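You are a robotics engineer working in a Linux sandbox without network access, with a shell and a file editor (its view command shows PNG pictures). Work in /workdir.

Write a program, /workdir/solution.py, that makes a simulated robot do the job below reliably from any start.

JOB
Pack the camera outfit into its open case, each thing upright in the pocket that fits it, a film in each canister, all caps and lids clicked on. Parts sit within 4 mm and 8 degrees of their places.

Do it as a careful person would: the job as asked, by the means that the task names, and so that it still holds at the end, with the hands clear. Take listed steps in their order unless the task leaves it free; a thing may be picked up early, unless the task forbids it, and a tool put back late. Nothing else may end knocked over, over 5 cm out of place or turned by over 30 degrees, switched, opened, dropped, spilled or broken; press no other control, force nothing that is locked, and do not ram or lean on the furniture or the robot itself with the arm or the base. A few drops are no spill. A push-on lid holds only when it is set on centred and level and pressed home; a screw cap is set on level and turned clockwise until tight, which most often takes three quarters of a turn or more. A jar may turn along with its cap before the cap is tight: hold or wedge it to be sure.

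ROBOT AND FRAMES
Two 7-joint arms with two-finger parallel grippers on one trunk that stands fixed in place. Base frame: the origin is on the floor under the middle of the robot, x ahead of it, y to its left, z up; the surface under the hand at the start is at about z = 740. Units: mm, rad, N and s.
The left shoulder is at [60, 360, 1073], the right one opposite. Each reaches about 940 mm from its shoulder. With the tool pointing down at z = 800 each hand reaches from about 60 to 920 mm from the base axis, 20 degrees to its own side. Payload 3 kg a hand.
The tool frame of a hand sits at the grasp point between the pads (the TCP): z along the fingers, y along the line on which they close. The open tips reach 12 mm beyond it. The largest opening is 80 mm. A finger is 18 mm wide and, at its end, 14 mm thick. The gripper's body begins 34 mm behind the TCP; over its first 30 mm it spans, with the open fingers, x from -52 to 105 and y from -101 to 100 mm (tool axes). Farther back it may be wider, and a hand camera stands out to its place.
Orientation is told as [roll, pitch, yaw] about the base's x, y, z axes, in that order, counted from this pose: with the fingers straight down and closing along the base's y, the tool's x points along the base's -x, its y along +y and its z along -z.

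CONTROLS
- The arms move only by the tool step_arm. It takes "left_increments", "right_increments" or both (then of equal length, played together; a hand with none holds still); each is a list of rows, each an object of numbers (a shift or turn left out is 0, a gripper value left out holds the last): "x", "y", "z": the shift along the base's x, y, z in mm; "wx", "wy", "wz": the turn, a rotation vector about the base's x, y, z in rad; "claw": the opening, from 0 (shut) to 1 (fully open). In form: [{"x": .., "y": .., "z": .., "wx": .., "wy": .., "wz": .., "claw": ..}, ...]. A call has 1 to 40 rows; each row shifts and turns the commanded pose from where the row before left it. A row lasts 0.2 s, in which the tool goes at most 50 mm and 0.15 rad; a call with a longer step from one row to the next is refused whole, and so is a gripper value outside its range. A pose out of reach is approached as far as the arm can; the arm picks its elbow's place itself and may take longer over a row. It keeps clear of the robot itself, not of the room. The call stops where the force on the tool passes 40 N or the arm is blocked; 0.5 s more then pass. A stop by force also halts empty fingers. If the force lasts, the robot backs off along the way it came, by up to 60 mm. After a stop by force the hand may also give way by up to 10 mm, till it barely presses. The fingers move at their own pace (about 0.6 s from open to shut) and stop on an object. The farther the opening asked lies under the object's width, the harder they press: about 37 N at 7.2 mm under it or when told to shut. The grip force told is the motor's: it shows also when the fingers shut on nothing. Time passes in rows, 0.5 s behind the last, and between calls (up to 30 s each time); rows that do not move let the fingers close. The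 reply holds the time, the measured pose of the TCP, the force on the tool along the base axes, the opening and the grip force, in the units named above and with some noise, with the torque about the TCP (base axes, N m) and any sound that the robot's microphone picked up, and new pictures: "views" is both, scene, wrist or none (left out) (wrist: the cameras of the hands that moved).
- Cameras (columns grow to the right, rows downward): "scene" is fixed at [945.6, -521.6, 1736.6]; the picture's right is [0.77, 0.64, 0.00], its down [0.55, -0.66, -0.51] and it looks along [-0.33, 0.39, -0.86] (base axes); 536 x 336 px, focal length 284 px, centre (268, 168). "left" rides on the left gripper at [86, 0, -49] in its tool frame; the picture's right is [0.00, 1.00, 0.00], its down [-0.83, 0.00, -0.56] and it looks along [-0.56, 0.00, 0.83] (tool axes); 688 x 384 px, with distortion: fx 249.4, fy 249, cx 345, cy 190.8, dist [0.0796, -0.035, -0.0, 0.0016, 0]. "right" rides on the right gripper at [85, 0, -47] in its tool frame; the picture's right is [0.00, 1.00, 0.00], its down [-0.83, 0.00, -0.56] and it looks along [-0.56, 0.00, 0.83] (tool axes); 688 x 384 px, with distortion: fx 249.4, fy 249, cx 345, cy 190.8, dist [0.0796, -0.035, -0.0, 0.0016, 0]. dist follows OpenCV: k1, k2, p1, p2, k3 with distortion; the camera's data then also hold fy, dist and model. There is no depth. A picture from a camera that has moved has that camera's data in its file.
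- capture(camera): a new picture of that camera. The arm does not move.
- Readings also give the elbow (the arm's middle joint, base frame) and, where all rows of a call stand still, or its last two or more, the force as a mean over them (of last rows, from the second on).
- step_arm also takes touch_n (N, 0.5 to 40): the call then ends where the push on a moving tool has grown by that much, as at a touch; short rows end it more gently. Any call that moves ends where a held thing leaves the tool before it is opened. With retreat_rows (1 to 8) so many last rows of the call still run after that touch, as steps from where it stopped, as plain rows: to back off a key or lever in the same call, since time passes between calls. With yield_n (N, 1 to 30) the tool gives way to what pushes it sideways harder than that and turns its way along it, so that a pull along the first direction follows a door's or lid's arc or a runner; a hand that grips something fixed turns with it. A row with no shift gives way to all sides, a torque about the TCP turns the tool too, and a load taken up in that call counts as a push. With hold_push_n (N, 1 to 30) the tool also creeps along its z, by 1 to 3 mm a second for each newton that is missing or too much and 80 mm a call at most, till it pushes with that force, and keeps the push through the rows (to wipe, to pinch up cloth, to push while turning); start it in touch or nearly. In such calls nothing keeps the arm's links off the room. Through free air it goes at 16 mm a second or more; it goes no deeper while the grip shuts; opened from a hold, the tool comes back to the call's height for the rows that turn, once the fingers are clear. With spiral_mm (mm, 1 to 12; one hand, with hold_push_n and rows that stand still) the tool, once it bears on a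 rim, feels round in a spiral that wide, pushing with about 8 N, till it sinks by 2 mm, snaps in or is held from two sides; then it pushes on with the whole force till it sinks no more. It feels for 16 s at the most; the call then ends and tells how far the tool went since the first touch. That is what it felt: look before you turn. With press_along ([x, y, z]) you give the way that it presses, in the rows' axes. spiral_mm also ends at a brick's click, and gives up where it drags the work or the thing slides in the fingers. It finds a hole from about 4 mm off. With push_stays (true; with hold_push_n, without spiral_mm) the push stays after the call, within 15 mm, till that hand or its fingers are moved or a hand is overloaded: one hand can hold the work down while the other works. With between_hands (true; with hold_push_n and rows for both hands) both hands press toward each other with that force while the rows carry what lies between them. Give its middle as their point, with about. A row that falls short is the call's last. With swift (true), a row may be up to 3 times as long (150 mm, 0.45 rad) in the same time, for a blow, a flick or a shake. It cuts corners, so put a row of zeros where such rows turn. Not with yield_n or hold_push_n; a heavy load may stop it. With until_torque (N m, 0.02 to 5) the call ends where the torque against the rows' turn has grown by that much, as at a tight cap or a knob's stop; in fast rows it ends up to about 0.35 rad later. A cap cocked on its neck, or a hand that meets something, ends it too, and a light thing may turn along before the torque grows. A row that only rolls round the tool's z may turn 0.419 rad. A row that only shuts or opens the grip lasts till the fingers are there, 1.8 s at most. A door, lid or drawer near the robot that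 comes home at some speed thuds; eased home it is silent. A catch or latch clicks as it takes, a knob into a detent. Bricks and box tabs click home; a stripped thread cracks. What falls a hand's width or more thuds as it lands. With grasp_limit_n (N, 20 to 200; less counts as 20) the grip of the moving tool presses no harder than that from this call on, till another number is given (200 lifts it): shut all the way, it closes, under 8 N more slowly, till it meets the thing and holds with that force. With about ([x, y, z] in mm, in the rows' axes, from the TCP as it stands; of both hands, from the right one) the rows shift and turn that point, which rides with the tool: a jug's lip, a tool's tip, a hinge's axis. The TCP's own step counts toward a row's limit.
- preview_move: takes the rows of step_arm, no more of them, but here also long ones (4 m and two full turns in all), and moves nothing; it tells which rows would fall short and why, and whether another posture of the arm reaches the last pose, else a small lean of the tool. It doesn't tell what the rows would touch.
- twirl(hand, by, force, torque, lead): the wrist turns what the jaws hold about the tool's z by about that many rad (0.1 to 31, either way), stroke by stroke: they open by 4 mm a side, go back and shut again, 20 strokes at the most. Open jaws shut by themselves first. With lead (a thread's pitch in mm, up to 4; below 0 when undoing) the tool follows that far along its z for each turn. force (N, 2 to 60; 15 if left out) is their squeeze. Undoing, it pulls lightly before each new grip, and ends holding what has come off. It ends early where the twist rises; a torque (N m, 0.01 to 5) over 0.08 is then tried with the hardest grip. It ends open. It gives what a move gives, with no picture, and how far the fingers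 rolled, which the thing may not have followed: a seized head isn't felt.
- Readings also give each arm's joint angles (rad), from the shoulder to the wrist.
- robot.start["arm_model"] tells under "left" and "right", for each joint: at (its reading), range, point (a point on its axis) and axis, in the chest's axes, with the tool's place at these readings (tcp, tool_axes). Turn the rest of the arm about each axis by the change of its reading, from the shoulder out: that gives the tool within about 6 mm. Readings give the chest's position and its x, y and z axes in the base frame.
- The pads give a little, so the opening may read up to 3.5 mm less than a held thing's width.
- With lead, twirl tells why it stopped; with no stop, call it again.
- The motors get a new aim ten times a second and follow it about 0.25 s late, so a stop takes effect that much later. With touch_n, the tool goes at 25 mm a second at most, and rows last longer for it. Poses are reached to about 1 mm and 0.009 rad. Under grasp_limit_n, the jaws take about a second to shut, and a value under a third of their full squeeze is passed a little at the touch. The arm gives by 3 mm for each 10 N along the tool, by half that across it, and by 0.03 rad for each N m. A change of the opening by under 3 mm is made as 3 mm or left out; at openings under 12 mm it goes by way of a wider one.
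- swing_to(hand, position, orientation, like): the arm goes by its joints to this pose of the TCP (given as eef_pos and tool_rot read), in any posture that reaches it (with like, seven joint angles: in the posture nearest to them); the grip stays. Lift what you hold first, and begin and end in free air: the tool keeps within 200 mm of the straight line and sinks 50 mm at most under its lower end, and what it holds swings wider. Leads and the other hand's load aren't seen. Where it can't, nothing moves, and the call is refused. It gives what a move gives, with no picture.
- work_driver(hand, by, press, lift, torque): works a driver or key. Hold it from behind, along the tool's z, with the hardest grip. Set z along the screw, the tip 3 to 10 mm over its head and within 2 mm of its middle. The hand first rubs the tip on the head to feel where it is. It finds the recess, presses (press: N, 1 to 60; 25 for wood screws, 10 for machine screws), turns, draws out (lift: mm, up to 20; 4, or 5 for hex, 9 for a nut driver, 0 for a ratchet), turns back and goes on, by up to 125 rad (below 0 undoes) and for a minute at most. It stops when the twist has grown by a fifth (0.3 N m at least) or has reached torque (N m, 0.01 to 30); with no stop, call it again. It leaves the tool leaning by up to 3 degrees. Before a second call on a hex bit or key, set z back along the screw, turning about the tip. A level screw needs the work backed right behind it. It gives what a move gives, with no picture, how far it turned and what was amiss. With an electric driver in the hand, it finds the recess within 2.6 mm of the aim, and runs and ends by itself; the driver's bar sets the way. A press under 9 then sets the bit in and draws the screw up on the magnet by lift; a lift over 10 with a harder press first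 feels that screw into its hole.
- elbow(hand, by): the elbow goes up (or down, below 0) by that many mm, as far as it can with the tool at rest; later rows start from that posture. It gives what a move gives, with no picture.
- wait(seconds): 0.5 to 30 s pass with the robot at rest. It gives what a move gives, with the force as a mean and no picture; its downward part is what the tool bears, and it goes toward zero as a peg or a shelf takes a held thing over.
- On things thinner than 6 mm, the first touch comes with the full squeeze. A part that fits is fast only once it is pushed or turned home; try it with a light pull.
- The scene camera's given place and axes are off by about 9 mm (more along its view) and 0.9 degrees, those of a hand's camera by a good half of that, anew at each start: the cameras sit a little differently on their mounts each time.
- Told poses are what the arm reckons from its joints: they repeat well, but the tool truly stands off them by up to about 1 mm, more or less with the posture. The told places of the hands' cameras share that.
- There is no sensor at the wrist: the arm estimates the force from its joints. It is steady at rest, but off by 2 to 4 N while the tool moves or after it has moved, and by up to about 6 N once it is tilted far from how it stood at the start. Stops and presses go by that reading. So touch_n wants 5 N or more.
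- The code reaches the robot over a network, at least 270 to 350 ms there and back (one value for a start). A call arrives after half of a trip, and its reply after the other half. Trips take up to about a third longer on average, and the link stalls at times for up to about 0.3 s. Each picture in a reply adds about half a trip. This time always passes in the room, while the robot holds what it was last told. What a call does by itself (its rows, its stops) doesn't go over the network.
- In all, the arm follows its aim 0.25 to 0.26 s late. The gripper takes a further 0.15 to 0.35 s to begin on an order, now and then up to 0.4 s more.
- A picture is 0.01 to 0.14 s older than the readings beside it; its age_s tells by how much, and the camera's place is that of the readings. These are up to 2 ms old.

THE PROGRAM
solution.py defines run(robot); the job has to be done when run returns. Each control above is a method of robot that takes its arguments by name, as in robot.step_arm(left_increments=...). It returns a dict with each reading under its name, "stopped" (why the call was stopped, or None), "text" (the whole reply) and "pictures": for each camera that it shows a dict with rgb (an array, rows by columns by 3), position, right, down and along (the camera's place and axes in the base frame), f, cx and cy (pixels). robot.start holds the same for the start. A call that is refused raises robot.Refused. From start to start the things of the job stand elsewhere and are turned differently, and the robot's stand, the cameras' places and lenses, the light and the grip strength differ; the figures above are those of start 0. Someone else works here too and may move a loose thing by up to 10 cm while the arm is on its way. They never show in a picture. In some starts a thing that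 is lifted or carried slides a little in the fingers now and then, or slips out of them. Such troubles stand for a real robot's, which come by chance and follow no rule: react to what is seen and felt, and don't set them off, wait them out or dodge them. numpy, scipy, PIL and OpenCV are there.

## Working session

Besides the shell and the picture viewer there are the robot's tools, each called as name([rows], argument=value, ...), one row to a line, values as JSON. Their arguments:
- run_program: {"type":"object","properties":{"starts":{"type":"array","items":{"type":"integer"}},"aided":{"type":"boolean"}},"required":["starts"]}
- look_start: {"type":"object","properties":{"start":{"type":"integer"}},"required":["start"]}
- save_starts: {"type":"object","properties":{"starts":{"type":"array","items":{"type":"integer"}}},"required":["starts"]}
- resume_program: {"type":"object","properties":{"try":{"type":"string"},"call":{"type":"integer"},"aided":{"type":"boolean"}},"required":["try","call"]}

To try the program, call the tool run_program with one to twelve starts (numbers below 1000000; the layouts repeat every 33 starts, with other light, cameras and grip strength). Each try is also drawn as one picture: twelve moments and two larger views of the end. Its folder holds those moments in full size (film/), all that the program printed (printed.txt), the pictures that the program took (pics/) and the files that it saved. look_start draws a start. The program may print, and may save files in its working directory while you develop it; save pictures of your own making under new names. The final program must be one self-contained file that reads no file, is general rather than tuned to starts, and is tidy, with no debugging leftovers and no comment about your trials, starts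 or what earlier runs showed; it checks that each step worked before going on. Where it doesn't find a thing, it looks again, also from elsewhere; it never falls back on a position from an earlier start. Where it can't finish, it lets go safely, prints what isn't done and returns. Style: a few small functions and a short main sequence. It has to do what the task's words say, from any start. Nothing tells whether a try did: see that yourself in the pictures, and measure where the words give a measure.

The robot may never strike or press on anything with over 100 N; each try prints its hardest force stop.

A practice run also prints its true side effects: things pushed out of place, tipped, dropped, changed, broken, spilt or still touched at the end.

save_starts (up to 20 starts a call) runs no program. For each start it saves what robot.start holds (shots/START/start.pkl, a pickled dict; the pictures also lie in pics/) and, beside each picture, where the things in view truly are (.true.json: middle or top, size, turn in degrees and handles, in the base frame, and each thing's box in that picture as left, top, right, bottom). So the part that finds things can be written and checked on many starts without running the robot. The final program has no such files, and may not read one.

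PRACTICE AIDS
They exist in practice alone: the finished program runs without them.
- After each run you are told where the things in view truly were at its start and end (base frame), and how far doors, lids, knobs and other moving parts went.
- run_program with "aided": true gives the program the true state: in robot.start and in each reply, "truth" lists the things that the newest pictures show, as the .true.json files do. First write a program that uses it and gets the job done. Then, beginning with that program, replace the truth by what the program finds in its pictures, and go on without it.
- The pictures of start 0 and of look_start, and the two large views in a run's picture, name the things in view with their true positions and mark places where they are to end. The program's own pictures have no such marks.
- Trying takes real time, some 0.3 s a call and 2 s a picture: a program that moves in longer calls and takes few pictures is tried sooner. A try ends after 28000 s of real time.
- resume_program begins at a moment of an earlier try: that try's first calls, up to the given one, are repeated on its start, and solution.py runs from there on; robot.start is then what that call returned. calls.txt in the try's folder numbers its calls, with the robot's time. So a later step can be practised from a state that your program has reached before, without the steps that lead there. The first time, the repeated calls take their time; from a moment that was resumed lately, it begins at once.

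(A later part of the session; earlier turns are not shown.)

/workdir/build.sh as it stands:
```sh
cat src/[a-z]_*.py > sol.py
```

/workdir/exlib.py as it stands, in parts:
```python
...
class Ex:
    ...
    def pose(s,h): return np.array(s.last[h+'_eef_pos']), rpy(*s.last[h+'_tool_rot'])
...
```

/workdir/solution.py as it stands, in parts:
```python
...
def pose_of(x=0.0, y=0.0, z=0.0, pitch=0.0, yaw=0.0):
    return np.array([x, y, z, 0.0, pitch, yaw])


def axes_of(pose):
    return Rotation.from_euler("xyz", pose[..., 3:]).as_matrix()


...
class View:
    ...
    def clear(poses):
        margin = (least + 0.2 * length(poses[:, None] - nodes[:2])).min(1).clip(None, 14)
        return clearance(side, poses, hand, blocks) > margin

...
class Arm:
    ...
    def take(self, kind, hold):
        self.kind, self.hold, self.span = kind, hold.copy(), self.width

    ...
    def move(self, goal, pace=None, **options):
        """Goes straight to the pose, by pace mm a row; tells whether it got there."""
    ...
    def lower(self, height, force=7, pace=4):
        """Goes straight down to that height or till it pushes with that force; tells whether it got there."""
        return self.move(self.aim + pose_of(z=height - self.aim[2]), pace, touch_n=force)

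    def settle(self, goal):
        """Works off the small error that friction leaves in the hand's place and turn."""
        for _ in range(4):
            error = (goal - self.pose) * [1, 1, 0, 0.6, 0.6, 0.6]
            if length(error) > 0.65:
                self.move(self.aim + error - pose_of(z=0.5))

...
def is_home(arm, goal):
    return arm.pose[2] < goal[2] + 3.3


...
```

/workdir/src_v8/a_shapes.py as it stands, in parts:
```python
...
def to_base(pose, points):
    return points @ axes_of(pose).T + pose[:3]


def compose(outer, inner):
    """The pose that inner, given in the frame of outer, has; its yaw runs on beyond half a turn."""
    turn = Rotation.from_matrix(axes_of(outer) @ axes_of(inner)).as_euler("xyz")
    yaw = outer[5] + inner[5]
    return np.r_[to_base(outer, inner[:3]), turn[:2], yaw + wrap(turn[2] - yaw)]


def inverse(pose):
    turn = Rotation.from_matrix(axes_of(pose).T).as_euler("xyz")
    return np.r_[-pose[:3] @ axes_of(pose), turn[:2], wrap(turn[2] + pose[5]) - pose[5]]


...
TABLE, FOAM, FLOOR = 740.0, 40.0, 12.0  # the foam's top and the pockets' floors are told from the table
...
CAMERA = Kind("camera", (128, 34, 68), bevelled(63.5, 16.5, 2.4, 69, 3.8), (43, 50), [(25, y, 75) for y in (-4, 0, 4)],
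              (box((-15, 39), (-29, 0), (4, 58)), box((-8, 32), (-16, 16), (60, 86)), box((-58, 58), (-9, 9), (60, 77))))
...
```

```bash
cd /workdir && cat tr.py dev_run.py; for r in 027_start182 027_start183 028_start194; do echo == $r; grep -B16 "SETBACK the camera did not go home" runs/$r/trace.txt | cut -c1-330; done
```

```text
import re,sys
f=sys.argv[1];L=open('runs/%s/trace.txt'%f).read().split('\n')
def show(l,n=210):
    l=re.sub(r' elb \[[^\]]*\]','',l)
    if 'q' not in sys.argv: l=re.sub(r' q \[[^\]]*\]','',l)
    l=l.replace("{'touch_n': 7}",'T').replace(", 'press_along': [0, 0, -1]",'').replace('the force on the tool changed by as much as was asked','touch').replace('; the commanded pose','')
    print(l[:n+(200 if 'spiral' in l else 0)])
mode=sys.argv[2]
if mode=='s':   # lines before setbacks
    k=int(sys.argv[3]);m=int(sys.argv[4]) if len(sys.argv)>4 and sys.argv[4].isdigit() else 3
    for i in [i for i,l in enumerate(L) if l.startswith('SETBACK')][:m]:
        for l in L[max(i-k,0):i+1]: show(l)
        print()
elif mode=='g':
    for l in L:
        if re.search(sys.argv[3],l): show(l)
else:
    a,b=int(sys.argv[2]),int(sys.argv[3]);on=False
    for l in L:
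        m=re.match(r'(\d+) ',l)
        if m: on=a<=int(m[1])<=b
        if on: show(l)
_run = run


def mark(tag, thing):
    SPY.tag = tag + ":" + (thing.kind.name if thing else "")
    w = WORLD[0]
    SPY.extra = dict(case=w.case.copy(), thing=thing and (thing.kind.name, thing.pose.copy()), mounts={s: a.mount.copy() for s, a in w.arms.items()}, tints={s: a.tint.copy() for s, a in w.arms.items()},
                     holds={s: (a.kind.name, a.hold.copy()) for s, a in w.arms.items() if a.kind}, packed=len(w.packed),
                     loose=[(t.kind.name, t.pose.copy()) for t in w.loose])


WORLD = []
_init = World.__init__


def _new(self, robot):
    _init(self, robot); WORLD.append(self)


World.__init__ = _new


def run(robot):
    global SPY
    np.set_printoptions(suppress=True, linewidth=200)
    SPY = Spy(robot); t = time.time()
    try:
        _run(SPY)
    except Exception:
        say(traceback.format_exc()); print(traceback.format_exc()[-400:])
    say("real", time.time() - t, "cpu", time.process_time(), "MB", resource.getrusage(0).ru_maxrss // 1000)

== 027_start182
533 1062.7 l 1  claw [698.9, 279.4, 796.1] [0.005, 0.002, 0.161] F [-0.4, 0.4, 0.3] w 45.8 q [0.3, 0.7, -0.18, 1.82, 0.19, 0.64, 0.17] elb [318.0, 295.0, 1263.0]  
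534 1064.3 l 4   [699.7, 279.9, 835.9] [-0.002, 0.003, 0.161] F [1.3, 0.4, -6.1] w 45.8 q [0.31, 0.62, -0.19, 1.84, 0.18, 0.7, 0.17] elb [302.0, 300.0, 1284.0]  
535 capture left log 132 lifted:camera
held [ 1.086 -0.808 -0.002 -0.    -0.     0.01 ] 0.59
536 1066.6 l 2   [700.0, 279.3, 855.9] [-0.002, 0.003, 0.159] F [0.9, 0.2, -6.4] w 45.8 q [0.31, 0.58, -0.2, 1.84, 0.17, 0.74, 0.18] elb [294.0, 302.0, 1293.0]  
537 1071.2 l 18   [652.9, 63.0, 893.2] [0.001, 0.0, 1.571] F [0.1, 1.3, -6.4] w 45.8 q [0.84, 0.6, -0.43, 1.75, 0.31, 0.86, 1.84] elb [246.0, 204.0, 1292.0]  
538 capture left log 133 seat:camera
539 1073.5 l 4   [698.0, 63.7, 849.0] [0.0, 0.002, 1.571] F [-1.0, 0.2, -4.5] w 45.8 q [0.75, 0.79, -0.39, 1.55, 0.36, 0.88, 1.81] elb [284.0, 193.0, 1242.0]  
540 capture left log 134 seat:camera
track [ 0.298 -0.152  0.     0.     0.     0.003] 71 79
541 1075.8 l 1   [697.9, 63.5, 845.8] [0.002, 0.002, 1.58] F [-0.8, 0.2, -4.5] w 45.8 q [0.75, 0.79, -0.39, 1.55, 0.36, 0.87, 1.82] elb [285.0, 193.0, 1241.0]  
542 1076.8 l 1   [698.4, 62.6, 844.9] [0.002, 0.002, 1.58] F [0.2, 0.3, -5.6] w 45.8 q [0.75, 0.8, -0.39, 1.54, 0.36, 0.87, 1.82] elb [285.0, 192.0, 1240.0]  
543 1078.6 l 10 {'touch_n': 7}  [698.9, 63.3, 834.0] [-0.002, 0.007, 1.58] F [0.5, -0.1, -4.6] w 45.8 q [0.74, 0.81, -0.38, 1.54, 0.37, 0.85, 1.81] elb [288.0, 192.0, 1235.0] stopped in row 5 (left hand): the force on the tool changed by as much as was asked; the commanded pose now li 
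lowered [ 0.51   0.389 25.795 -0.002  0.007  0.002]
544 1096.0 l 12 {'hold_push_n': 10, 'press_along': [0, 0, -1], 'spiral_mm': 5}  [701.5, 68.4, 825.5] [0.046, 0.021, 1.576] F [-12.5, 3.6, 4.8] w 45.8 q [0.69, 0.84, -0.34, 1.5, 0.38, 0.9, 1.78] elb [299.0, 198.0, 1226.0]  ['the left tool went since the first touch: [2.3, 4.9, -6.7]']
545 1099.3 l 12 {'hold_push_n': 10, 'press_along': [0, 0, -1]}  [701.6, 68.4, 825.5] [0.047, 0.021, 1.576] F [-12.0, 3.1, 4.9] w 45.8 q [0.69, 0.84, -0.34, 1.49, 0.38, 0.91, 1.78] elb [299.0, 198.0, 1226.0]  
SETBACK the camera did not go home
== 027_start183
held [ 0.486 -2.051  0.004 -0.    -0.     0.05 ] 0.53
412 761.0 l 2   [661.7, 377.1, 855.8] [0.0, 0.0, -1.579] F [4.7, 1.6, -5.7] w 45.9 q [-0.04, 0.47, 0.01, 2.03, -0.0, 0.65, -1.61] elb [275.0, 367.0, 1318.0]  
413 769.9 l 40   [653.0, 165.0, 895.2] [0.005, -0.002, 1.571] F [2.5, 0.8, -5.2] w 45.9 q [0.76, 0.5, -0.48, 1.92, 0.31, 0.8, 1.69] elb [242.0, 238.0, 1315.0]  
414 capture left log 112 seat:camera
415 772.2 l 4   [698.7, 164.3, 849.7] [0.005, 0.0, 1.569] F [1.0, 1.3, -5.5] w 45.9 q [0.69, 0.7, -0.44, 1.72, 0.39, 0.82, 1.63] elb [284.0, 222.0, 1267.0]  
416 capture left log 113 seat:camera
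track [ 0.573  0.056  0.     0.     0.    -0.001] 77 81
417 774.3 l 1   [698.7, 164.9, 847.1] [0.005, -0.002, 1.569] F [1.7, 0.9, -4.0] w 45.9 q [0.69, 0.7, -0.44, 1.72, 0.39, 0.81, 1.63] elb [285.0, 221.0, 1265.0]  
418 775.4 l 1   [700.2, 163.7, 846.7] [0.005, -0.002, 1.569] F [1.2, 2.4, -6.1] w 45.9 q [0.69, 0.71, -0.44, 1.71, 0.39, 0.81, 1.63] elb [285.0, 221.0, 1264.0]  
419 776.4 l 1   [699.2, 164.6, 846.1] [-0.005, 0.002, 1.569] F [2.8, -0.4, -4.8] w 45.9 q [0.69, 0.7, -0.44, 1.73, 0.4, 0.79, 1.63] elb [284.0, 221.0, 1266.0]  
420 777.5 l 1   [699.9, 164.0, 845.2] [-0.005, 0.002, 1.569] F [2.9, 0.7, -5.2] w 45.9 q [0.69, 0.71, -0.44, 1.72, 0.4, 0.79, 1.63] elb [285.0, 221.0, 1265.0]  
421 778.5 l 1   [698.5, 164.0, 846.0] [0.0, -0.005, 1.578] F [3.3, 1.3, -4.9] w 45.9 q [0.69, 0.71, -0.44, 1.72, 0.39, 0.8, 1.64] elb [284.0, 220.0, 1265.0]  
422 780.4 l 10 {'touch_n': 7}  [698.4, 164.4, 836.2] [0.0, -0.005, 1.578] F [0.8, 0.0, -6.3] w 45.9 q [0.69, 0.72, -0.44, 1.72, 0.4, 0.79, 1.64] elb [287.0, 219.0, 1260.0] stopped in row 5 (left hand): the force on the tool changed by as much as was asked; the commanded pose now li 
lowered [-0.952  0.316 27.113  0.    -0.005  0.007]
423 793.2 l 12 {'hold_push_n': 10, 'press_along': [0, 0, -1], 'spiral_mm': 5}  [703.5, 162.7, 830.5] [0.037, -0.028, 1.573] F [1.7, -0.4, -3.7] w 45.7 q [0.67, 0.76, -0.43, 1.66, 0.38, 0.85, 1.66] elb [295.0, 217.0, 1249.0] stopped in row 12 (left hand): it sank and bears again, or is held from two sides; the commanded pose is n
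424 796.4 l 12 {'hold_push_n': 10, 'press_along': [0, 0, -1]}  [703.8, 162.5, 830.2] [0.042, -0.033, 1.574] F [-1.4, 0.5, 4.9] w 45.7 q [0.67, 0.77, -0.44, 1.64, 0.37, 0.86, 1.66] elb [296.0, 217.0, 1248.0]  
SETBACK the camera did not go home
== 028_start194
582 capture left log 153 lifted:camera
held [ 0.    -0.115  0.001  0.    -0.    -0.   ] 0.67
583 1067.8 l 39   [654.5, 62.4, 893.6] [0.004, 0.0, 1.573] F [0.6, 0.5, -5.3] w 45.6 q [0.74, 0.58, -0.32, 1.74, 0.23, 0.86, 1.9] elb [254.0, 216.0, 1293.0]  
584 capture left log 154 seat:camera
585 1070.0 l 4   [699.1, 62.5, 847.6] [0.004, 0.0, 1.571] F [0.2, 0.7, -4.5] w 45.6 q [0.67, 0.78, -0.29, 1.54, 0.27, 0.87, 1.86] elb [292.0, 206.0, 1243.0]  
586 capture left log 155 seat:camera
track [ 1.761 -0.274  0.     0.     0.     0.005] 61 66
587 1071.9 l 1   [700.8, 62.8, 845.1] [0.004, 0.0, 1.58] F [0.9, -0.3, -4.1] w 45.6 q [0.67, 0.78, -0.29, 1.53, 0.27, 0.87, 1.86] elb [293.0, 205.0, 1241.0]  
588 1072.9 l 1   [699.9, 64.8, 845.0] [0.002, -0.002, 1.58] F [0.9, -0.1, -5.3] w 45.6 q [0.67, 0.78, -0.29, 1.54, 0.27, 0.86, 1.86] elb [293.0, 206.0, 1243.0]  
589 1073.9 l 1   [699.2, 64.1, 844.5] [0.0, -0.005, 1.579] F [1.2, -0.6, -4.4] w 45.6 q [0.68, 0.78, -0.29, 1.55, 0.26, 0.86, 1.87] elb [292.0, 205.0, 1243.0]  
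590 1074.9 l 1   [699.2, 64.2, 844.0] [-0.007, 0.002, 1.579] F [2.4, 0.2, -4.0] w 45.6 q [0.67, 0.78, -0.29, 1.56, 0.27, 0.84, 1.86] elb [292.0, 205.0, 1244.0]  
591 1075.8 l 1   [699.8, 65.1, 843.1] [0.002, -0.005, 1.58] F [1.4, -0.8, -4.7] w 45.6 q [0.67, 0.78, -0.29, 1.54, 0.27, 0.86, 1.86] elb [293.0, 205.0, 1242.0]  
592 1077.5 l 10 {'touch_n': 7}  [700.1, 64.2, 838.1] [-0.003, -0.01, 1.579] F [0.1, 0.3, -1.0] w 45.6 q [0.68, 0.79, -0.29, 1.54, 0.26, 0.85, 1.87] elb [294.0, 203.0, 1239.0] stopped in row 4 (left hand): the force on the tool changed by as much as was asked; the commanded pose now li 
lowered [ 0.571 -0.307 30.021 -0.003 -0.01   0.001]
593 1081.9 l 12 {'hold_push_n': 10, 'press_along': [0, 0, -1], 'spiral_mm': 5}  [698.4, 67.1, 832.1] [0.031, 0.052, 1.567] F [1.9, -0.4, -3.3] w 45.6 q [0.62, 0.79, -0.25, 1.54, 0.31, 0.85, 1.8] elb [300.0, 213.0, 1238.0] stopped in row 12 (left hand): it sank and bears again, or is held from two sides; the commanded pose is now
594 1085.1 l 12 {'hold_push_n': 10, 'press_along': [0, 0, -1]}  [699.5, 68.2, 830.8] [0.037, 0.056, 1.562] F [-1.5, 2.4, 4.9] w 45.6 q [0.62, 0.8, -0.24, 1.54, 0.32, 0.86, 1.79] elb [302.0, 214.0, 1237.0]  
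SETBACK the camera did not go home
```

```bash
cd /workdir && cat tcam.py; for r in 026 027 028; do python3 tcam.py $r; done; cat dev_head.py
```

```text
import glob,re,sys
for f in sorted(sum([glob.glob('runs/%s*/trace.txt'%a) for a in sys.argv[1:]],[])):
    on=False;out=''
    for l in open(f):
        if l.startswith('PACK camera'): on=True;out=f[5:-10].replace('start','')+' '+l.split(']')[1].split('[')[0].strip()[0]+' '+l.split(']')[1].split()[-1]
        if not on: continue
        n=[float(x) for x in re.findall(r'-?\d+\.\d*',l)]
        if l.startswith('seen'): out+=' seen %5.1f %5.1f %6.3f s%.2f'%(n[0],n[1],n[5],n[6])
        if l.startswith('held'): out+=' | held %5.1f %5.1f %6.3f s%.2f'%(n[0],n[1],n[5],n[6])
        if l.startswith('lowered'): out+=' | low %5.1f %5.1f %5.1f'%tuple(n[:3])
        if l.startswith('seated'): out+=' | OK %5.1f %5.1f'%tuple(n[:2])
        if l.startswith(('seated','SETBACK')): print(out,l.strip()[8:] if l[0]=='S' else '');on=False
026_158 l 3.14 seen   0.2  -0.2  0.001 s0.46 | held  -0.7   2.2 -0.043 s0.39 | low   0.6   0.2  27.1 | OK  -1.0   0.9 
026_164 l 3.14 seen  -0.3   0.1 -0.001 s0.43 | held   0.0   0.3 -0.003 s0.45 | low  -0.4   0.7   0.5 | OK  -0.4   0.7 
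026_165 l 3.14 seen   0.0  -1.0  0.007 s0.35 | held  -1.8  -0.2  0.009 s0.50 | low   0.5  -0.9  -0.5 | OK   0.5  -0.9 
026_166 l 3.14 seen   0.2   0.2 -0.000 s0.50 | held   0.2  -2.2  0.033 s0.44 | low   0.7   0.4  27.5 | OK   2.6   2.1 
026_167 l 3.14 seen  -0.0  -0.1  0.001 s0.49 | held  -0.5   0.7 -0.010 s0.56 | low   0.0   1.4  -0.4 | OK   0.0   1.4 
026_168 l 3.14 seen  -0.0   0.1  0.000 s0.49 | held  -0.0  -1.1  0.020 s0.46 | low   0.8   0.0  25.4 the camera did not go home
026_168 l 3.14 seen   0.4  -0.1 -0.000 s0.47 | held   0.3  -1.5  0.037 s0.38 | low  -0.1  -0.1  27.5 | OK   1.6   0.2 
026_170 l 3.14 seen  -0.8   0.6  0.001 s0.40 | held  -0.8   0.0  0.002 s0.41 | low   0.4  -0.2  28.3 | OK  -1.3   0.6 
026_172 l 3.14 seen  -0.2  -0.4  0.003 s0.46 | held  -0.9  -0.7  0.002 s0.57 | low  -0.3   0.3  -0.6 | OK  -0.3   0.3 
026_174 l 3.14 seen  -0.1  -0.5 -0.000 s0.52 | held   3.3   1.8 -0.006 s0.06 the camera slipped
026_174 l 3.14 seen   0.3   0.1  0.000 s0.51 | held   0.4  -0.1 -0.002 s0.51 | low   0.7   0.3  -0.1 | OK   0.7   0.3 
026_176 l 3.14 seen  -0.4   0.5 -0.004 s0.50 | held  -1.1   0.8 -0.018 s0.55 | low   1.0   0.3  28.3 | OK  -0.0   0.5 
027_177 l 3.14 seen  -0.1  -0.2 -0.000 s0.74 | held   2.0  -3.4  0.068 s0.61 | low  -0.8  -0.5  28.2 | OK   2.5   1.1 
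027_178 l 3.14 seen  -0.2  -0.1 -0.003 s0.74 | held  -0.6   0.0 -0.008 s0.61 | low   0.1  -0.2   5.2 the camera did not go home
027_178 l 3.14 seen  -0.5   0.3  0.000 s0.50 the camera slipped
027_178 l 3.14 seen   0.6  -0.4  0.001 s0.44 | held  -0.9   8.1 -0.191 s0.05 | low  -0.3  -0.6  26.2 the camera did not go home
027_178 l 3.14 seen   0.6   0.3  0.003 s0.68 | held   0.9  -1.5  0.030 s0.72 | low   0.1  -0.1  28.7 the camera did not go home
027_178 l 3.14 seen   0.1  -0.3  0.001 s0.49 | held   0.1  -1.1  0.013 s0.65 | low  -0.2  -0.4  26.2 | OK   1.6  -1.9 
027_179 l 3.14 seen   0.1  -0.4 -0.003 s0.63 | held  -0.4  -0.2  0.003 s0.68 | low   0.8   0.3   1.2 | OK   0.8   0.3 
027_180 l 3.14 seen  -0.4  -1.1  0.009 s0.73 | held   1.9  -1.5  0.029 s0.62 | low  -0.5  -0.6  26.8 | OK   0.8   0.8 
027_181 l 3.14 seen   0.3  -0.2  0.000 s0.68 | held   0.0  -2.0  0.036 s0.59 | low  -0.1   0.2  27.7 | OK   1.2  -0.2 
027_182 l 3.14 seen  -0.3  -0.4  0.003 s0.63 | held   1.1  -0.8  0.010 s0.59 | low   0.5   0.4  25.8 the camera did not go home
027_182 l 3.14 seen   0.0   0.0 -0.002 s0.49 | held   0.4  -0.6  0.008 s0.70 | low  -0.0  -0.2  -0.3 | OK  -0.0  -0.2 
027_183 l 3.14 seen  -0.9  -0.6 -0.012 s0.62 | held   0.5  -2.1  0.050 s0.53 | low  -1.0   0.3  27.1 the camera did not go home
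027_183 l 3.14 seen   0.5  -0.1 -0.002 s0.60 | held   0.4  -1.8  0.027 s0.50 | low   0.1   0.2  -0.8 | OK   0.1   0.2 
027_184 l 3.14 seen  -0.1  -0.3  0.001 s0.53 | held  -0.2  -0.4  0.003 s0.62 | low   0.8  -0.5   0.1 | OK   0.8  -0.5 
027_185 l 3.14 seen   0.5  -0.4 -0.002 s0.65 | held   0.8   0.2 -0.003 s0.62 | low  -0.6   0.6  -0.2 | OK  -0.6   0.6 
027_186 l 3.14 seen   0.1  -0.5  0.000 s0.67 | held  -0.1   0.1 -0.006 s0.72 | low   0.5   0.1   0.5 | OK   0.5   0.1 
028_180 l 3.14 seen   0.1  -0.8  0.004 s0.70 | held  -0.1  -0.6  0.000 s0.55 | low   0.1   0.2   0.1 | OK   0.1   0.2 
028_187 l 3.14 seen   0.2   0.4  0.003 s0.70 | held  -0.4  -0.3 -0.000 s0.57 | low  -0.1  -0.0   0.6 | OK  -0.1  -0.0 
028_188 l 3.14 seen   0.0   0.1  0.000 s0.68 | held   0.8  -0.5 -0.000 s0.59 | low   0.0   0.1   0.4 | OK   0.0   0.1 
028_189 l 3.14 seen   0.7  -0.6  0.007 s0.69 | held  -0.6  -0.3 -0.000 s0.58 | low   0.6   0.4   1.1 | OK   0.6   0.4 
028_190 l 3.14 seen   0.1   0.5 -0.001 s0.66 | held  -1.0  -0.2 -0.000 s0.62 | low   0.1   0.2  -0.2 | OK   0.1   0.2 
028_191 l 3.14 seen  -0.2  -0.3 -0.000 s0.55 | held  -0.0  -0.2  0.000 s0.53 | low   0.5  -0.3  -0.2 | OK   0.5  -0.3 
028_192 l 3.14 seen   0.1   0.1 -0.003 s0.62 | held  -0.5   0.4  0.000 s0.70 | low   0.3   0.4  -0.3 | OK   0.3   0.4 
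028_193 l 3.14 seen  -0.3  -0.5  0.000 s0.56 | held   0.9  -0.3 -0.000 s0.57 | low  -0.3  -0.1  -0.1 | OK  -0.3  -0.1 
028_194 l 3.14 seen  -0.2  -0.1 -0.006 s0.47 | held   0.0  -0.1 -0.000 s0.67 | low   0.6  -0.3  30.0 the camera did not go home
028_194 l 3.14 seen  -0.3   0.3  0.001 s0.48 | held  -0.8   0.2 -0.000 s0.62 | low   0.1  -0.7  26.5 | OK  -2.0  -1.0 
028_195 l 3.14 seen  -0.3   0.5 -0.001 s0.49 | held   0.9  -0.5 -0.000 s0.66 | low   0.3   0.1   0.4 | OK   0.3   0.1 


# ================================================================ practice wrapper
import pickle, time, traceback, resource
LOG = []
_out = open("trace.txt", "w")
_log = open("log.pkl", "wb")


def say(*a):
    print(*a, file=_out, flush=True)


def keep(d):
    d = dict(d, pictures={k: dict(p, rgb=cv2.imencode(".jpg", p["rgb"], [cv2.IMWRITE_JPEG_QUALITY, 96, cv2.IMWRITE_JPEG_SAMPLING_FACTOR, cv2.IMWRITE_JPEG_SAMPLING_FACTOR_444])[1]) for k, p in d["pictures"].items()})
    pickle.dump(d, _log); _log.flush(); LOG.append(0)


class Spy:
    def __init__(self, robot):
        self.r, self.start, self.Refused, self.last, self.n = robot, robot.start, robot.Refused, robot.start, 0
        keep(dict(robot.start, tag="start", hand="left"))
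        self.tag, self.extra = "", {}

    def __getattr__(self, name):
        def call(**k):
            if self.n > 2200: raise SystemError('too many calls')
            d = getattr(self.r, name)(**k); self.n += 1
            if name == "capture":
                if WORLD and WORLD[0].case is not None and not self.tag: mark("look", None)
                keep({**self.last, **d, "tag": self.tag, "hand": k["camera"], "n": self.n, "extra": self.extra}); say(self.n, "capture", k["camera"], "log", len(LOG) - 1, self.tag)
                if not self.tag.startswith(("seat", "slide")): self.tag = ""
            elif "time_s" in d:
                self.last = d
                for h in ("left", "right"):
                    if h + "_increments" in k or k.get("hand") == h:
                        rows = k.get(h + "_increments", [{}]); opt = {a: b for a, b in k.items() if "incre" not in a}
                        if name == "swing_to": opt = "SWING"
                        extra = [l for l in d["text"].split("\n") if not l.startswith(("time_s", "left", "right", "chest", "stopped", "stops so far"))]
                        say(self.n, d["time_s"], h[0], len(rows), opt or "", "claw" if "claw" in rows[0] else "", d[h + "_eef_pos"], d[h + "_tool_rot"], "F", d[h + "_wrist_force"], "w", d[h + "_width"], "q", np.round(d[h + "_joint angles"], 2).tolist(), "elb", np.round(d[h + "_elbow"]).tolist(), (d["stopped"] or "")[:110], extra or "")
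            return d
        return call
```

```bash
cd /workdir && cp solution.py good_v8.py && cat dev.sh final.sh && cat > dev_z.py <<'E'


def run(robot):
    np.set_printoptions(suppress=True, linewidth=200)
    arm = Arm(robot, "left")
    def truth(tag):
        d = robot.capture(camera="left")
        t = {x["name"]: x for x in d["truth"]}
        c = t["film camera"]
        case = next(x for n, x in t.items() if "case" in n)
        rel = (np.array(c["centre"]) - arm.pose[:3]) @ axes_of(arm.pose)
        print("   ", tag, "cam", c["centre"], "tilt", c["tilt"], "yaw", c["yaw"], "rel", rel.round(1), "case", case["centre"], case["yaw"])
        return c
    print(arm.pose)
    c = truth("start"); print(c)
    goal = arm.pose + pose_of(700 - c["centre"][0], 173 - c["centre"][1], 795 - c["centre"][2])
    goal[3:] = [0, 0, np.pi / 2]
    for pace, force in ((1, 6), (4, 7)):
        for off in [(0, 2.2, 0), (0, -2.2, 0), (2.2, 0, 0), (-2.2, 0, 0), (0, 0, 0.03), (0, 0, -0.03)]:
            g = goal + pose_of(off[0], off[1], yaw=off[2])
            arm.move(g + pose_of(z=34), pace=8); arm.settle(g)
            m0, f0 = np.array(arm.reply["left_moment"]), np.array(arm.reply["left_wrist_force"])
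            arm.lower(goal[2] + 18, force, pace)
            print(pace, off, "at", (arm.pose - goal).round(3), "dF", (arm.reply["left_wrist_force"] - f0).round(1), "dM", (arm.reply["left_moment"] - m0).round(2))
            arm.move(goal + pose_of(z=34), pace=8)
            truth("after")
    print(arm.reply["text"])
E
cat good_v8.py dev_z.py > solution.py
```

```text
sh build.sh; cat sol.py dev_head.py dev_run.py > solution.py
sh build.sh; grep -v '# DEV$' sol.py > solution.py
```

resume_program(try="030_start206", call=374, aided=true)

```text
start 206: the program crashed; ended at 684 s after 1 calls; force stops 0; side effects: outfit long lens cap is still touched; picture: runs/031_start206/film.png
truly, at the start (base frame, mm): film camera middle [778.0, 515.0, 783.0], turned -98.0 degrees; light meter middle [403.0, 406.0, 776.0], turned 165.0 degrees; flash unit middle [532.0, 328.0, 781.0], turned 145.0 degrees; short lens middle [596.0, 516.0, 762.0], turned -102.0 degrees; medium lens middle [609.0, 412.0, 770.0], turned -30.0 degrees; long lens middle [779.0, 385.0, 784.0], turned 28.0 degrees; film canister middle [647.0, -275.0, 766.0], turned -20.0 degrees; film roll middle [587.0, -260.0, 763.0], turned -54.0 degrees; film canister middle [666.0, -454.0, 766.0], turned -59.0 degrees; film roll middle [420.0, -14.0, 763.0], turned -171.0 degrees; film canister middle [766.0, -288.0, 766.0], turned 43.0 degrees; film roll middle [844.0, -326.0, 763.0], turned 73.0 degrees; small lens cap middle [461.0, -177.0, 746.0], turned -89.0 degrees; medium lens cap middle [758.0, -186.0, 746.0], turned -109.0 degrees; large lens cap middle [473.0, -80.0, 746.0], turned -14.0 degrees; canister lid middle [566.0, -372.0, 745.0], turned -38.0 degrees
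truly, at the end (base frame, mm): film camera middle [778.0, 515.0, 783.0], turned -98.0 degrees; light meter middle [403.0, 406.0, 776.0], turned 165.0 degrees; flash unit middle [532.0, 328.0, 781.0], turned 145.0 degrees; medium lens middle [701.0, -41.0, 782.0], turned -64.0 degrees; long lens middle [701.0, 48.0, 796.0], turned 5.0 degrees; film canister middle [608.0, 102.0, 778.0], turned 14.0 degrees; film canister middle [609.0, 4.0, 778.0], turned -24.0 degrees; film canister middle [610.0, 53.0, 778.0], turned 78.0 degrees; medium lens cap middle [701.0, -41.0, 810.0], turned -120.0 degrees; large lens cap middle [702.0, 50.0, 878.0], turned -25.0 degrees; canister lid middle [610.0, 53.0, 804.0], turned 9.0 degrees; canister lid middle [608.0, 102.0, 804.0], turned 178.0 degrees; canister lid middle [609.0, 4.0, 804.0], turned 7.0 degrees; camera case lid middle [821.0, 85.0, 882.0], turned to 100.0 degrees (shut 0.0, open 100.0); camera case middle [640.0, 85.0, 765.0], turned -90.0 degrees
truly, parts that move: camera case lid turns from 0 (shut) to 100 (open) degrees: 100 at the start, 100 to 100 on the way, 100 at the end
[ 490.8    589.4   1030.1      0.002    0.       0.004]
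Traceback (most recent call last):
  File "solution.py", line 1427, in run
    c = truth("start"); print(c)
  File "solution.py", line 1422, in truth
    case = next(x for n, x in t.items() if "case" in n)
StopIteration
```

```bash
cd /workdir && python3 - <<'E'
s=open('dev_z.py').read()
s=s.replace('''next(x for n, x in t.items() if "case" in n)''','''t.get("camera case", dict(centre=0, yaw=0))''')
open('dev_z.py','w').write(s)
E
cat good_v8.py dev_z.py > solution.py
```

```text
(no output)
```

resume_program(try="030_start206", call=400, aided=true)

```text
start 206: the program ran to its end; ended at 809 s after 66 calls; force stops 0; side effects: outfit camera is still touched; picture: runs/032_start206/film.png
truly, at the start (base frame, mm): film camera middle [778.0, 515.0, 783.0], turned -98.0 degrees; light meter middle [403.0, 406.0, 776.0], turned 165.0 degrees; flash unit middle [532.0, 328.0, 781.0], turned 145.0 degrees; short lens middle [596.0, 516.0, 762.0], turned -102.0 degrees; medium lens middle [609.0, 412.0, 770.0], turned -30.0 degrees; long lens middle [779.0, 385.0, 784.0], turned 28.0 degrees; film canister middle [647.0, -275.0, 766.0], turned -20.0 degrees; film roll middle [587.0, -260.0, 763.0], turned -54.0 degrees; film canister middle [666.0, -454.0, 766.0], turned -59.0 degrees; film roll middle [420.0, -14.0, 763.0], turned -171.0 degrees; film canister middle [766.0, -288.0, 766.0], turned 43.0 degrees; film roll middle [844.0, -326.0, 763.0], turned 73.0 degrees; small lens cap middle [461.0, -177.0, 746.0], turned -89.0 degrees; medium lens cap middle [758.0, -186.0, 746.0], turned -109.0 degrees; large lens cap middle [473.0, -80.0, 746.0], turned -14.0 degrees; canister lid middle [566.0, -372.0, 745.0], turned -38.0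 degrees
truly, at the end (base frame, mm): film camera middle [700.0, 173.0, 830.0], turned -90.0 degrees; light meter middle [403.0, 406.0, 776.0], turned 165.0 degrees; flash unit middle [532.0, 328.0, 781.0], turned 145.0 degrees; short lens middle [609.0, -51.0, 774.0], turned -144.0 degrees; medium lens middle [701.0, -41.0, 782.0], turned -64.0 degrees; long lens middle [701.0, 48.0, 796.0], turned 4.0 degrees; film canister middle [608.0, 102.0, 778.0], turned 14.0 degrees; film canister middle [609.0, 4.0, 778.0], turned -24.0 degrees; film canister middle [610.0, 53.0, 778.0], turned 78.0 degrees; small lens cap middle [609.0, -51.0, 794.0], turned -87.0 degrees; medium lens cap middle [701.0, -41.0, 810.0], turned -120.0 degrees; large lens cap middle [701.0, 48.0, 838.0], turned -27.0 degrees; canister lid middle [610.0, 53.0, 804.0], turned 9.0 degrees; canister lid middle [608.0, 102.0, 804.0], turned 178.0 degrees; camera case middle [640.0, 85.0, 765.0], turned -90.0 degrees; camera case lid middle [821.0, 85.0, 882.0], turned to 100.0 degrees (shut 0.0, open 100.0)
truly, parts that move: camera case lid turns from 0 (shut) to 100 (open) degrees: 100 at the start, 100 to 100 on the way, 100 at the end
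-0.8 -11.8] case [640.0, 85.0, 765.0] -90.0
1 (0, 0, 0.03) at [ 0.1    0.    27.2   -0.002  0.002  0.026] dF [0.8 0.5 0.5] dM [0.   0.17 0.17]
    after cam [701.0, 172.0, 829.0] tilt 1 yaw -90.0 rel [  7.4  -1.1 -11.8] case [640.0, 85.0, 765.0] -90.0
1 (0, 0, -0.03) at [ 0.2   -0.4   27.2   -0.002 -0.002 -0.03 ] dF [-0.1  0.   1.2] dM [0.08 0.01 0.16]
    after cam [701.0, 173.0, 829.0] tilt 2 yaw -90.0 rel [  8.3  -1.  -11.8] case [640.0, 85.0, 765.0] -90.0
4 (0, 2.2, 0) at [-0.2    1.8   26.2    0.     0.002  0.   ] dF [-1.1  0.   1.4] dM [ 0.05  0.18 -0.01]
    after cam [701.0, 173.0, 830.0] tilt 2 yaw -90.0 rel [  7.9  -0.4 -11.9] case [640.0, 85.0, 765.0] -90.0
4 (0, -2.2, 0) at [-0.4 -2.2 23.6  0.   0.   0. ] dF [ 0.9 -0.8  1.4] dM [0.17 0.04 0.07]
    after cam [700.0, 172.0, 829.0] tilt 5 yaw -90.0 rel [  7.4  -0.3 -12.2] case [640.0, 85.0, 765.0] -90.0
4 (2.2, 0, 0) at [ 2.2   -0.6   27.6   -0.002 -0.005  0.   ] dF [0.  1.8 1.8] dM [0.   0.02 0.14]
    after cam [700.0, 173.0, 829.0] tilt 1 yaw -90.0 rel [  7.9  -0.6 -11.7] case [640.0, 85.0, 765.0] -90.0
4 (-2.2, 0, 0) at [-2.2   -0.6   27.5    0.002 -0.002  0.   ] dF [-0.8  0.2  4.2] dM [-0.1  -0.04  0.11]
    after cam [701.0, 173.0, 829.0] tilt 1 yaw -90.0 rel [  8.3  -0.7 -12.4] case [640.0, 85.0, 765.0] -90.0
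4 (0, 0, 0.03) at [ 0.2    0.1   26.9    0.    -0.002  0.023] dF [1.3 0.9 1.4] dM [-0.2  -0.01  0.03]
    after cam [700.0, 173.0, 830.0] tilt 1 yaw -90.0 rel [  8.2  -0.  -11.8] case [640.0, 85.0, 765.0] -90.0
4 (0, 0, -0.03) at [ 0.1    0.4   27.     0.002  0.002 -0.023] dF [-0.6  0.7  1.2] dM [-0.13 -0.2   0.1 ]
    after cam [700.0, 173.0, 830.0] tilt 2 yaw -90.0 rel [  7.5   0.3 -11.3] case [640.0, 85.0, 765.0] -90.0
time_s: 807.9
left_eef_pos: [700.2, 165.6, 841.3]
left_tool_rot: [-0.005, 0.005, 1.566]
left_wrist_force: [0.5, -0.7, -5.4]
left_moment: [-0.03, 0.13, -0.11]
left_width: 45.7
left_finger_force: 28.8
left_joint angles: [0.602, 0.691, -0.346, 1.73, 0.321, 0.77, 1.665]
left_elbow: [291.1, 235.1, 1267.0]
right_eef_pos: [490.5, -590.3, 1030.8]
right_tool_rot: [-0.004, 0.0, 0.0]
right_wrist_force: [-1.3, 0.2, 0.4]
right_moment: [-0.11, -0.07, -0.08]
right_width: 67.3
right_finger_force: 0.1
right_joint angles: [-0.065, -0.143, -0.417, 2.33, -0.073, 0.941, -0.435]
right_elbow: [87.0, -395.1, 1397.0]
left joints allow a turn about the tool's z of: [5.934, -0.698]
chest position: [0.2, 0.1, 1073.1]
chest axes: [[1.0, 0.0, -0.0001], [0.0, 1.0, -0.0001], [0.0001, 0.0001, 1.0]]
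```

```bash
cd /workdir && cp good_v8.py solution.py && head -12 runs/032_start206/printed.txt | cut -c1-260
```

```text
[701.    165.8   847.3     0.     -0.003   1.569]
    start cam [701.0, 174.0, 835.0] tilt 0 yaw -90.0 rel [  8.2   0.  -12.3] case [640.0, 85.0, 765.0] -90.0
{'name': 'film camera', 'centre': [701.0, 174.0, 835.0], 'size': [128.0, 46.0, 86.0], 'yaw': -90.0, 'tilt': 0, 'foot_top_z': [792.0, 879.0]}
1 (0, 2.2, 0) at [ 0.     2.    27.1    0.005 -0.002  0.   ] dF [-0.5  0.5  0.9] dM [ 0.08 -0.06 -0.04]
    after cam [701.0, 173.0, 829.0] tilt 1 yaw -90.0 rel [  7.9  -0.5 -12. ] case [640.0, 85.0, 765.0] -90.0
1 (0, -2.2, 0) at [-0.4   -1.9   23.9    0.005 -0.007 -0.002] dF [-0.2  1.3  0.1] dM [-0.17 -0.08  0.15]
    after cam [701.0, 172.0, 828.0] tilt 5 yaw -90.0 rel [  7.4  -0.9 -13.1] case [640.0, 85.0, 765.0] -90.0
1 (2.2, 0, 0) at [ 2.2   -0.6   27.8   -0.004 -0.007  0.   ] dF [2.  1.  2.3] dM [-0.12  0.11  0.11]
    after cam [701.0, 173.0, 829.0] tilt 2 yaw -90.0 rel [  7.8  -0.9 -11.6] case [640.0, 85.0, 765.0] -90.0
1 (-2.2, 0, 0) at [-2.1   -0.6   28.7    0.002 -0.002  0.002] dF [1.2 0.4 0.8] dM [0.01 0.01 0.01]
    after cam [701.0, 173.0, 829.0] tilt 1 yaw -90.0 rel [  8.1  -0.8 -11.8] case [640.0, 85.0, 765.0] -90.0
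1 (0, 0, 0.03) at [ 0.1    0.    27.2   -0.002  0.002  0.026] dF [0.8 0.5 0.5] dM [0.   0.17 0.17]
```

```bash
cd /workdir && sed -n 14,62p src/a_shapes.py && cat > dev_z.py <<'E'


def hook_in(arm, goal):
    corner, sense = to_base(inverse(arm.hold), np.array([-64, -17, 0])), np.cos(arm.hold[5])
    inward = pose_of(*axes_of(compose(goal, inverse(arm.hold))) @ [1, 1, 0])
    leaning = goal + sense * np.array([0, 0, 0, 0.14, -0.05, 0])
    leaning[:3] += to_base(goal, corner) - to_base(leaning, corner)
    dipped = pose_of(z=FOAM - FLOOR - 3.5)
    arm.move(leaning + 2 * inward + pose_of(z=37), pace=8)
    for pose in (leaning + 2 * inward + dipped, leaning - 2 * inward + dipped, goal - 1.6 * inward + dipped, goal + dipped - pose_of(z=4)):
        ok = arm.move(pose, pace=1.5, touch_n=20)
        LOG.append("%s%s%s" % ((arm.pose - pose)[:3].round(1).tolist(), np.round(arm.reply["left_wrist_force"]).astype(int).tolist(), "" if ok else "STOP"))
    arm.lower(goal[2] - 3)


LOG = []
def run(robot):
    np.set_printoptions(suppress=True, linewidth=200)
    arm = Arm(robot, "left"); arm.take(CAMERA, pose_of(8, -6, 55, 0, np.pi))
    def truth():
        d = robot.capture(camera="left")
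        t = {x["name"]: x for x in d["truth"]}
        c, case = t["film camera"], t["long lens"]
        return c["centre"], c["tilt"], case["centre"]
    goal = pose_of(700.6, 165.0, 807.3, 0, np.pi / 2)
    for off in [(0, 0, 0), (1.5, 1.5, 0), (-1.5, 1.5, 0), (1.5, -1.5, 0), (-1.5, -1.5, 0), (1, 0, 0.02), (1, 0, -0.02), (-1, 1, 0.02), (-1, -1, -0.02)]:
        g = goal + pose_of(off[0], off[1], yaw=off[2]); LOG.clear()
        hook_in(arm, g)
        print(off, is_home(arm, g), (arm.pose - goal).round(3), truth()); print("    ", *LOG)
        arm.move(arm.pose + pose_of(z=goal[2] + 40 - arm.pose[2]), pace=8)
E
cat good_v8.py dev_z.py > solution.py
```

```text
from scipy import ndimage
from scipy.sparse.csgraph import dijkstra
from scipy.spatial.transform import Rotation


class Setback(Exception):
    """A step that did not work; the job goes on from a fresh look."""


# ---------------------------------------------------------------- geometry

Block = namedtuple("Block", "centre half radius axes")


def pose_of(x=0.0, y=0.0, z=0.0, pitch=0.0, yaw=0.0):
    return np.array([x, y, z, 0.0, pitch, yaw])


def axes_of(pose):
    return Rotation.from_euler("xyz", pose[..., 3:]).as_matrix()


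def to_base(pose, points):
    return points @ axes_of(pose).T + pose[:3]


def compose(outer, inner):
    """The pose that inner, given in the frame of outer, has; its yaw runs on beyond half a turn."""
    turn = Rotation.from_matrix(axes_of(outer) @ axes_of(inner)).as_euler("xyz")
    yaw = outer[5] + inner[5]
    return np.r_[to_base(outer, inner[:3]), turn[:2], yaw + wrap(turn[2] - yaw)]


def inverse(pose):
    turn = Rotation.from_matrix(axes_of(pose).T).as_euler("xyz")
    return np.r_[-pose[:3] @ axes_of(pose), turn[:2], wrap(turn[2] + pose[5]) - pose[5]]


def unit(vectors):
    return vectors / (np.linalg.norm(vectors, axis=-1, keepdims=True) + 1e-12)


def wrap(angle):
    return (angle + np.pi) % (2 * np.pi) - np.pi


def box(xs, ys, zs, radius=0.0):
    """A block between the given bounds; radius rounds its upright edges."""
    bounds = np.array([xs, ys, zs], float)
```

resume_program(try="030_start206", call=400, aided=true)

```text
start 206: the program ran to its end; ended at 851 s after 72 calls; force stops 0; side effects: outfit camera is still touched; picture: runs/033_start206/film.png
truly, at the start (base frame, mm): film camera middle [778.0, 515.0, 783.0], turned -98.0 degrees; light meter middle [403.0, 406.0, 776.0], turned 165.0 degrees; flash unit middle [532.0, 328.0, 781.0], turned 145.0 degrees; short lens middle [596.0, 516.0, 762.0], turned -102.0 degrees; medium lens middle [609.0, 412.0, 770.0], turned -30.0 degrees; long lens middle [779.0, 385.0, 784.0], turned 28.0 degrees; film canister middle [647.0, -275.0, 766.0], turned -20.0 degrees; film roll middle [587.0, -260.0, 763.0], turned -54.0 degrees; film canister middle [666.0, -454.0, 766.0], turned -59.0 degrees; film roll middle [420.0, -14.0, 763.0], turned -171.0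 degrees; film canister middle [766.0, -288.0, 766.0], turned 43.0 degrees; film roll middle [844.0, -326.0, 763.0], turned 73.0 degrees; small lens cap middle [461.0, -177.0, 746.0], turned -89.0 degrees; medium lens cap middle [758.0, -186.0, 746.0], turned -109.0 degrees; large lens cap middle [473.0, -80.0, 746.0], turned -14.0 degrees; canister lid middle [566.0, -372.0, 745.0], turned -38.0 degrees
truly, at the end (base frame, mm): film camera middle [701.0, 174.0, 833.0], turned -91.0 degrees; light meter middle [403.0, 406.0, 776.0], turned 165.0 degrees; flash unit middle [532.0, 328.0, 781.0], turned 145.0 degrees; short lens middle [609.0, -50.0, 774.0], turned -144.0 degrees; medium lens middle [701.0, -41.0, 782.0], turned -64.0 degrees; long lens middle [701.0, 48.0, 796.0], turned 4.0 degrees; film canister middle [609.0, 102.0, 778.0], turned 14.0 degrees; film canister middle [609.0, 4.0, 778.0], turned -24.0 degrees; small lens cap middle [609.0, -50.0, 794.0], turned -87.0 degrees; medium lens cap middle [701.0, -41.0, 810.0], turned -120.0 degrees; large lens cap middle [701.0, 48.0, 838.0], turned -27.0 degrees; canister lid middle [609.0, 102.0, 804.0], turned 178.0 degrees; camera case middle [640.0, 85.0, 765.0], turned -90.0 degrees; camera case lid middle [821.0, 85.0, 882.0], turned to 100.0 degrees (shut 0.0, open 100.0)
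truly, parts that move: camera case lid turns from 0 (shut) to 100 (open) degrees: 100 at the start, 100 to 100 on the way, 100 at the end
(0, 0, 0) False [-0.8    0.4   20.4    0.007  0.002 -0.005] ([700.0, 172.0, 815.0], 11, [701.0, 48.0, 796.0])
     [0.3, -0.4, 0.7][0, 0, -4] [0.7, -0.7, -0.4][3, -1, -3] [-0.1, 1.1, 2.3][-1, 2, 3] [-1.0, 0.4, 1.5][-2, 3, 2]
(1.5, 1.5, 0) True [1.4   1.1   0.    0.007 0.002 0.   ] ([702.0, 174.0, 795.0], 0, [701.0, 48.0, 796.0])
     [0.4, -0.2, 1.4][0, -1, -1] [0.5, -0.6, -0.2][1, -2, -5] [0.2, -0.3, -0.9][-3, 0, -5] [-0.9, -0.2, 0.0][-7, 0, -3]
(-1.5, 1.5, 0) True [-1.3    1.4    0.3    0.002 -0.002  0.001] ([700.0, 174.0, 795.0], 1, [701.0, 48.0, 796.0])
     [0.5, 0.2, 0.3][0, 0, -5] [1.5, -1.8, 1.3][3, -4, -4] [0.9, 0.5, 0.8][2, 1, -4] [-0.5, 0.8, 0.0][0, -1, -4]
(1.5, -1.5, 0) True [ 0.8   -0.8    0.3    0.005 -0.002  0.   ] ([702.0, 172.0, 795.0], 1, [701.0, 48.0, 796.0])
     [0.3, -0.1, -0.1][0, -1, -5] [0.1, 0.2, -0.4][1, -2, -5] [-0.3, 0.7, 0.1][-1, 0, -6] [-0.9, 0.7, 0.1][-5, 0, -2]
(-1.5, -1.5, 0) False [-1.1   -0.7   21.6    0.003  0.004  0.002] ([700.0, 170.0, 815.0], 14, [701.0, 48.0, 796.0])
     [0.9, 0.0, -0.6][0, -1, -4] [1.6, -0.5, 0.2][4, -2, -4] [0.5, 0.2, 2.9][0, 1, 4] [0.5, 1.1, 2.7][-1, 4, 5]
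(1, 0, 0.02) False [ 0.7   -0.1   19.3    0.     0.     0.012] ([702.0, 170.0, 813.0], 14, [701.0, 48.0, 796.0])
     [-1.1, -0.7, 0.3][-7, 0, -2] [0.8, -0.2, 0.2][1, -2, -4] [0.6, 0.6, -0.4][-1, 0, -5] [-0.4, -0.2, -0.5][-5, 0, -4]
(1, 0, -0.02) False [ 1.5    1.4   21.1   -0.004  0.002 -0.013] ([702.0, 174.0, 814.0], 11, [701.0, 48.0, 796.0])
     [-0.8, -2.9, 1.8][-11, -1, -2] [1.3, -0.4, 0.4][-6, -2, -4] [1.2, 0.7, 0.8][-6, 1, -4] [0.5, 0.7, 1.5][-8, 1, 0]
(-1, 1, 0.02) True [-0.6   -0.7    1.6   -0.005 -0.004  0.014] ([701.0, 174.0, 795.0], 1, [701.0, 48.0, 796.0])
     [-0.8, 0.3, -0.6][0, 0, -4] [1.4, -1.5, 0.8][5, -2, -5] [1.2, 0.8, 0.8][0, -1, -3] [0.0, 0.8, 0.0][2, 1, -4]
(-1, -1, -0.02) False [-0.2    1.6   17.7    0.001  0.    -0.01 ] ([701.0, 175.0, 811.0], 16, [701.0, 48.0, 796.0])
     [-0.2, 0.2, 1.1][0, -1, 0] [0.1, -0.5, 0.1][4, -2, -4] [0.3, 1.0, 3.6][0, 3, 5] [0.3, 2.6, 2.5][-2, 6, 9]
```

```bash
cd /workdir && sh final.sh && cmp solution.py good_v8.py && cmp solution.py runs/030_start206/solution.py && echo same
```

```text
same
```

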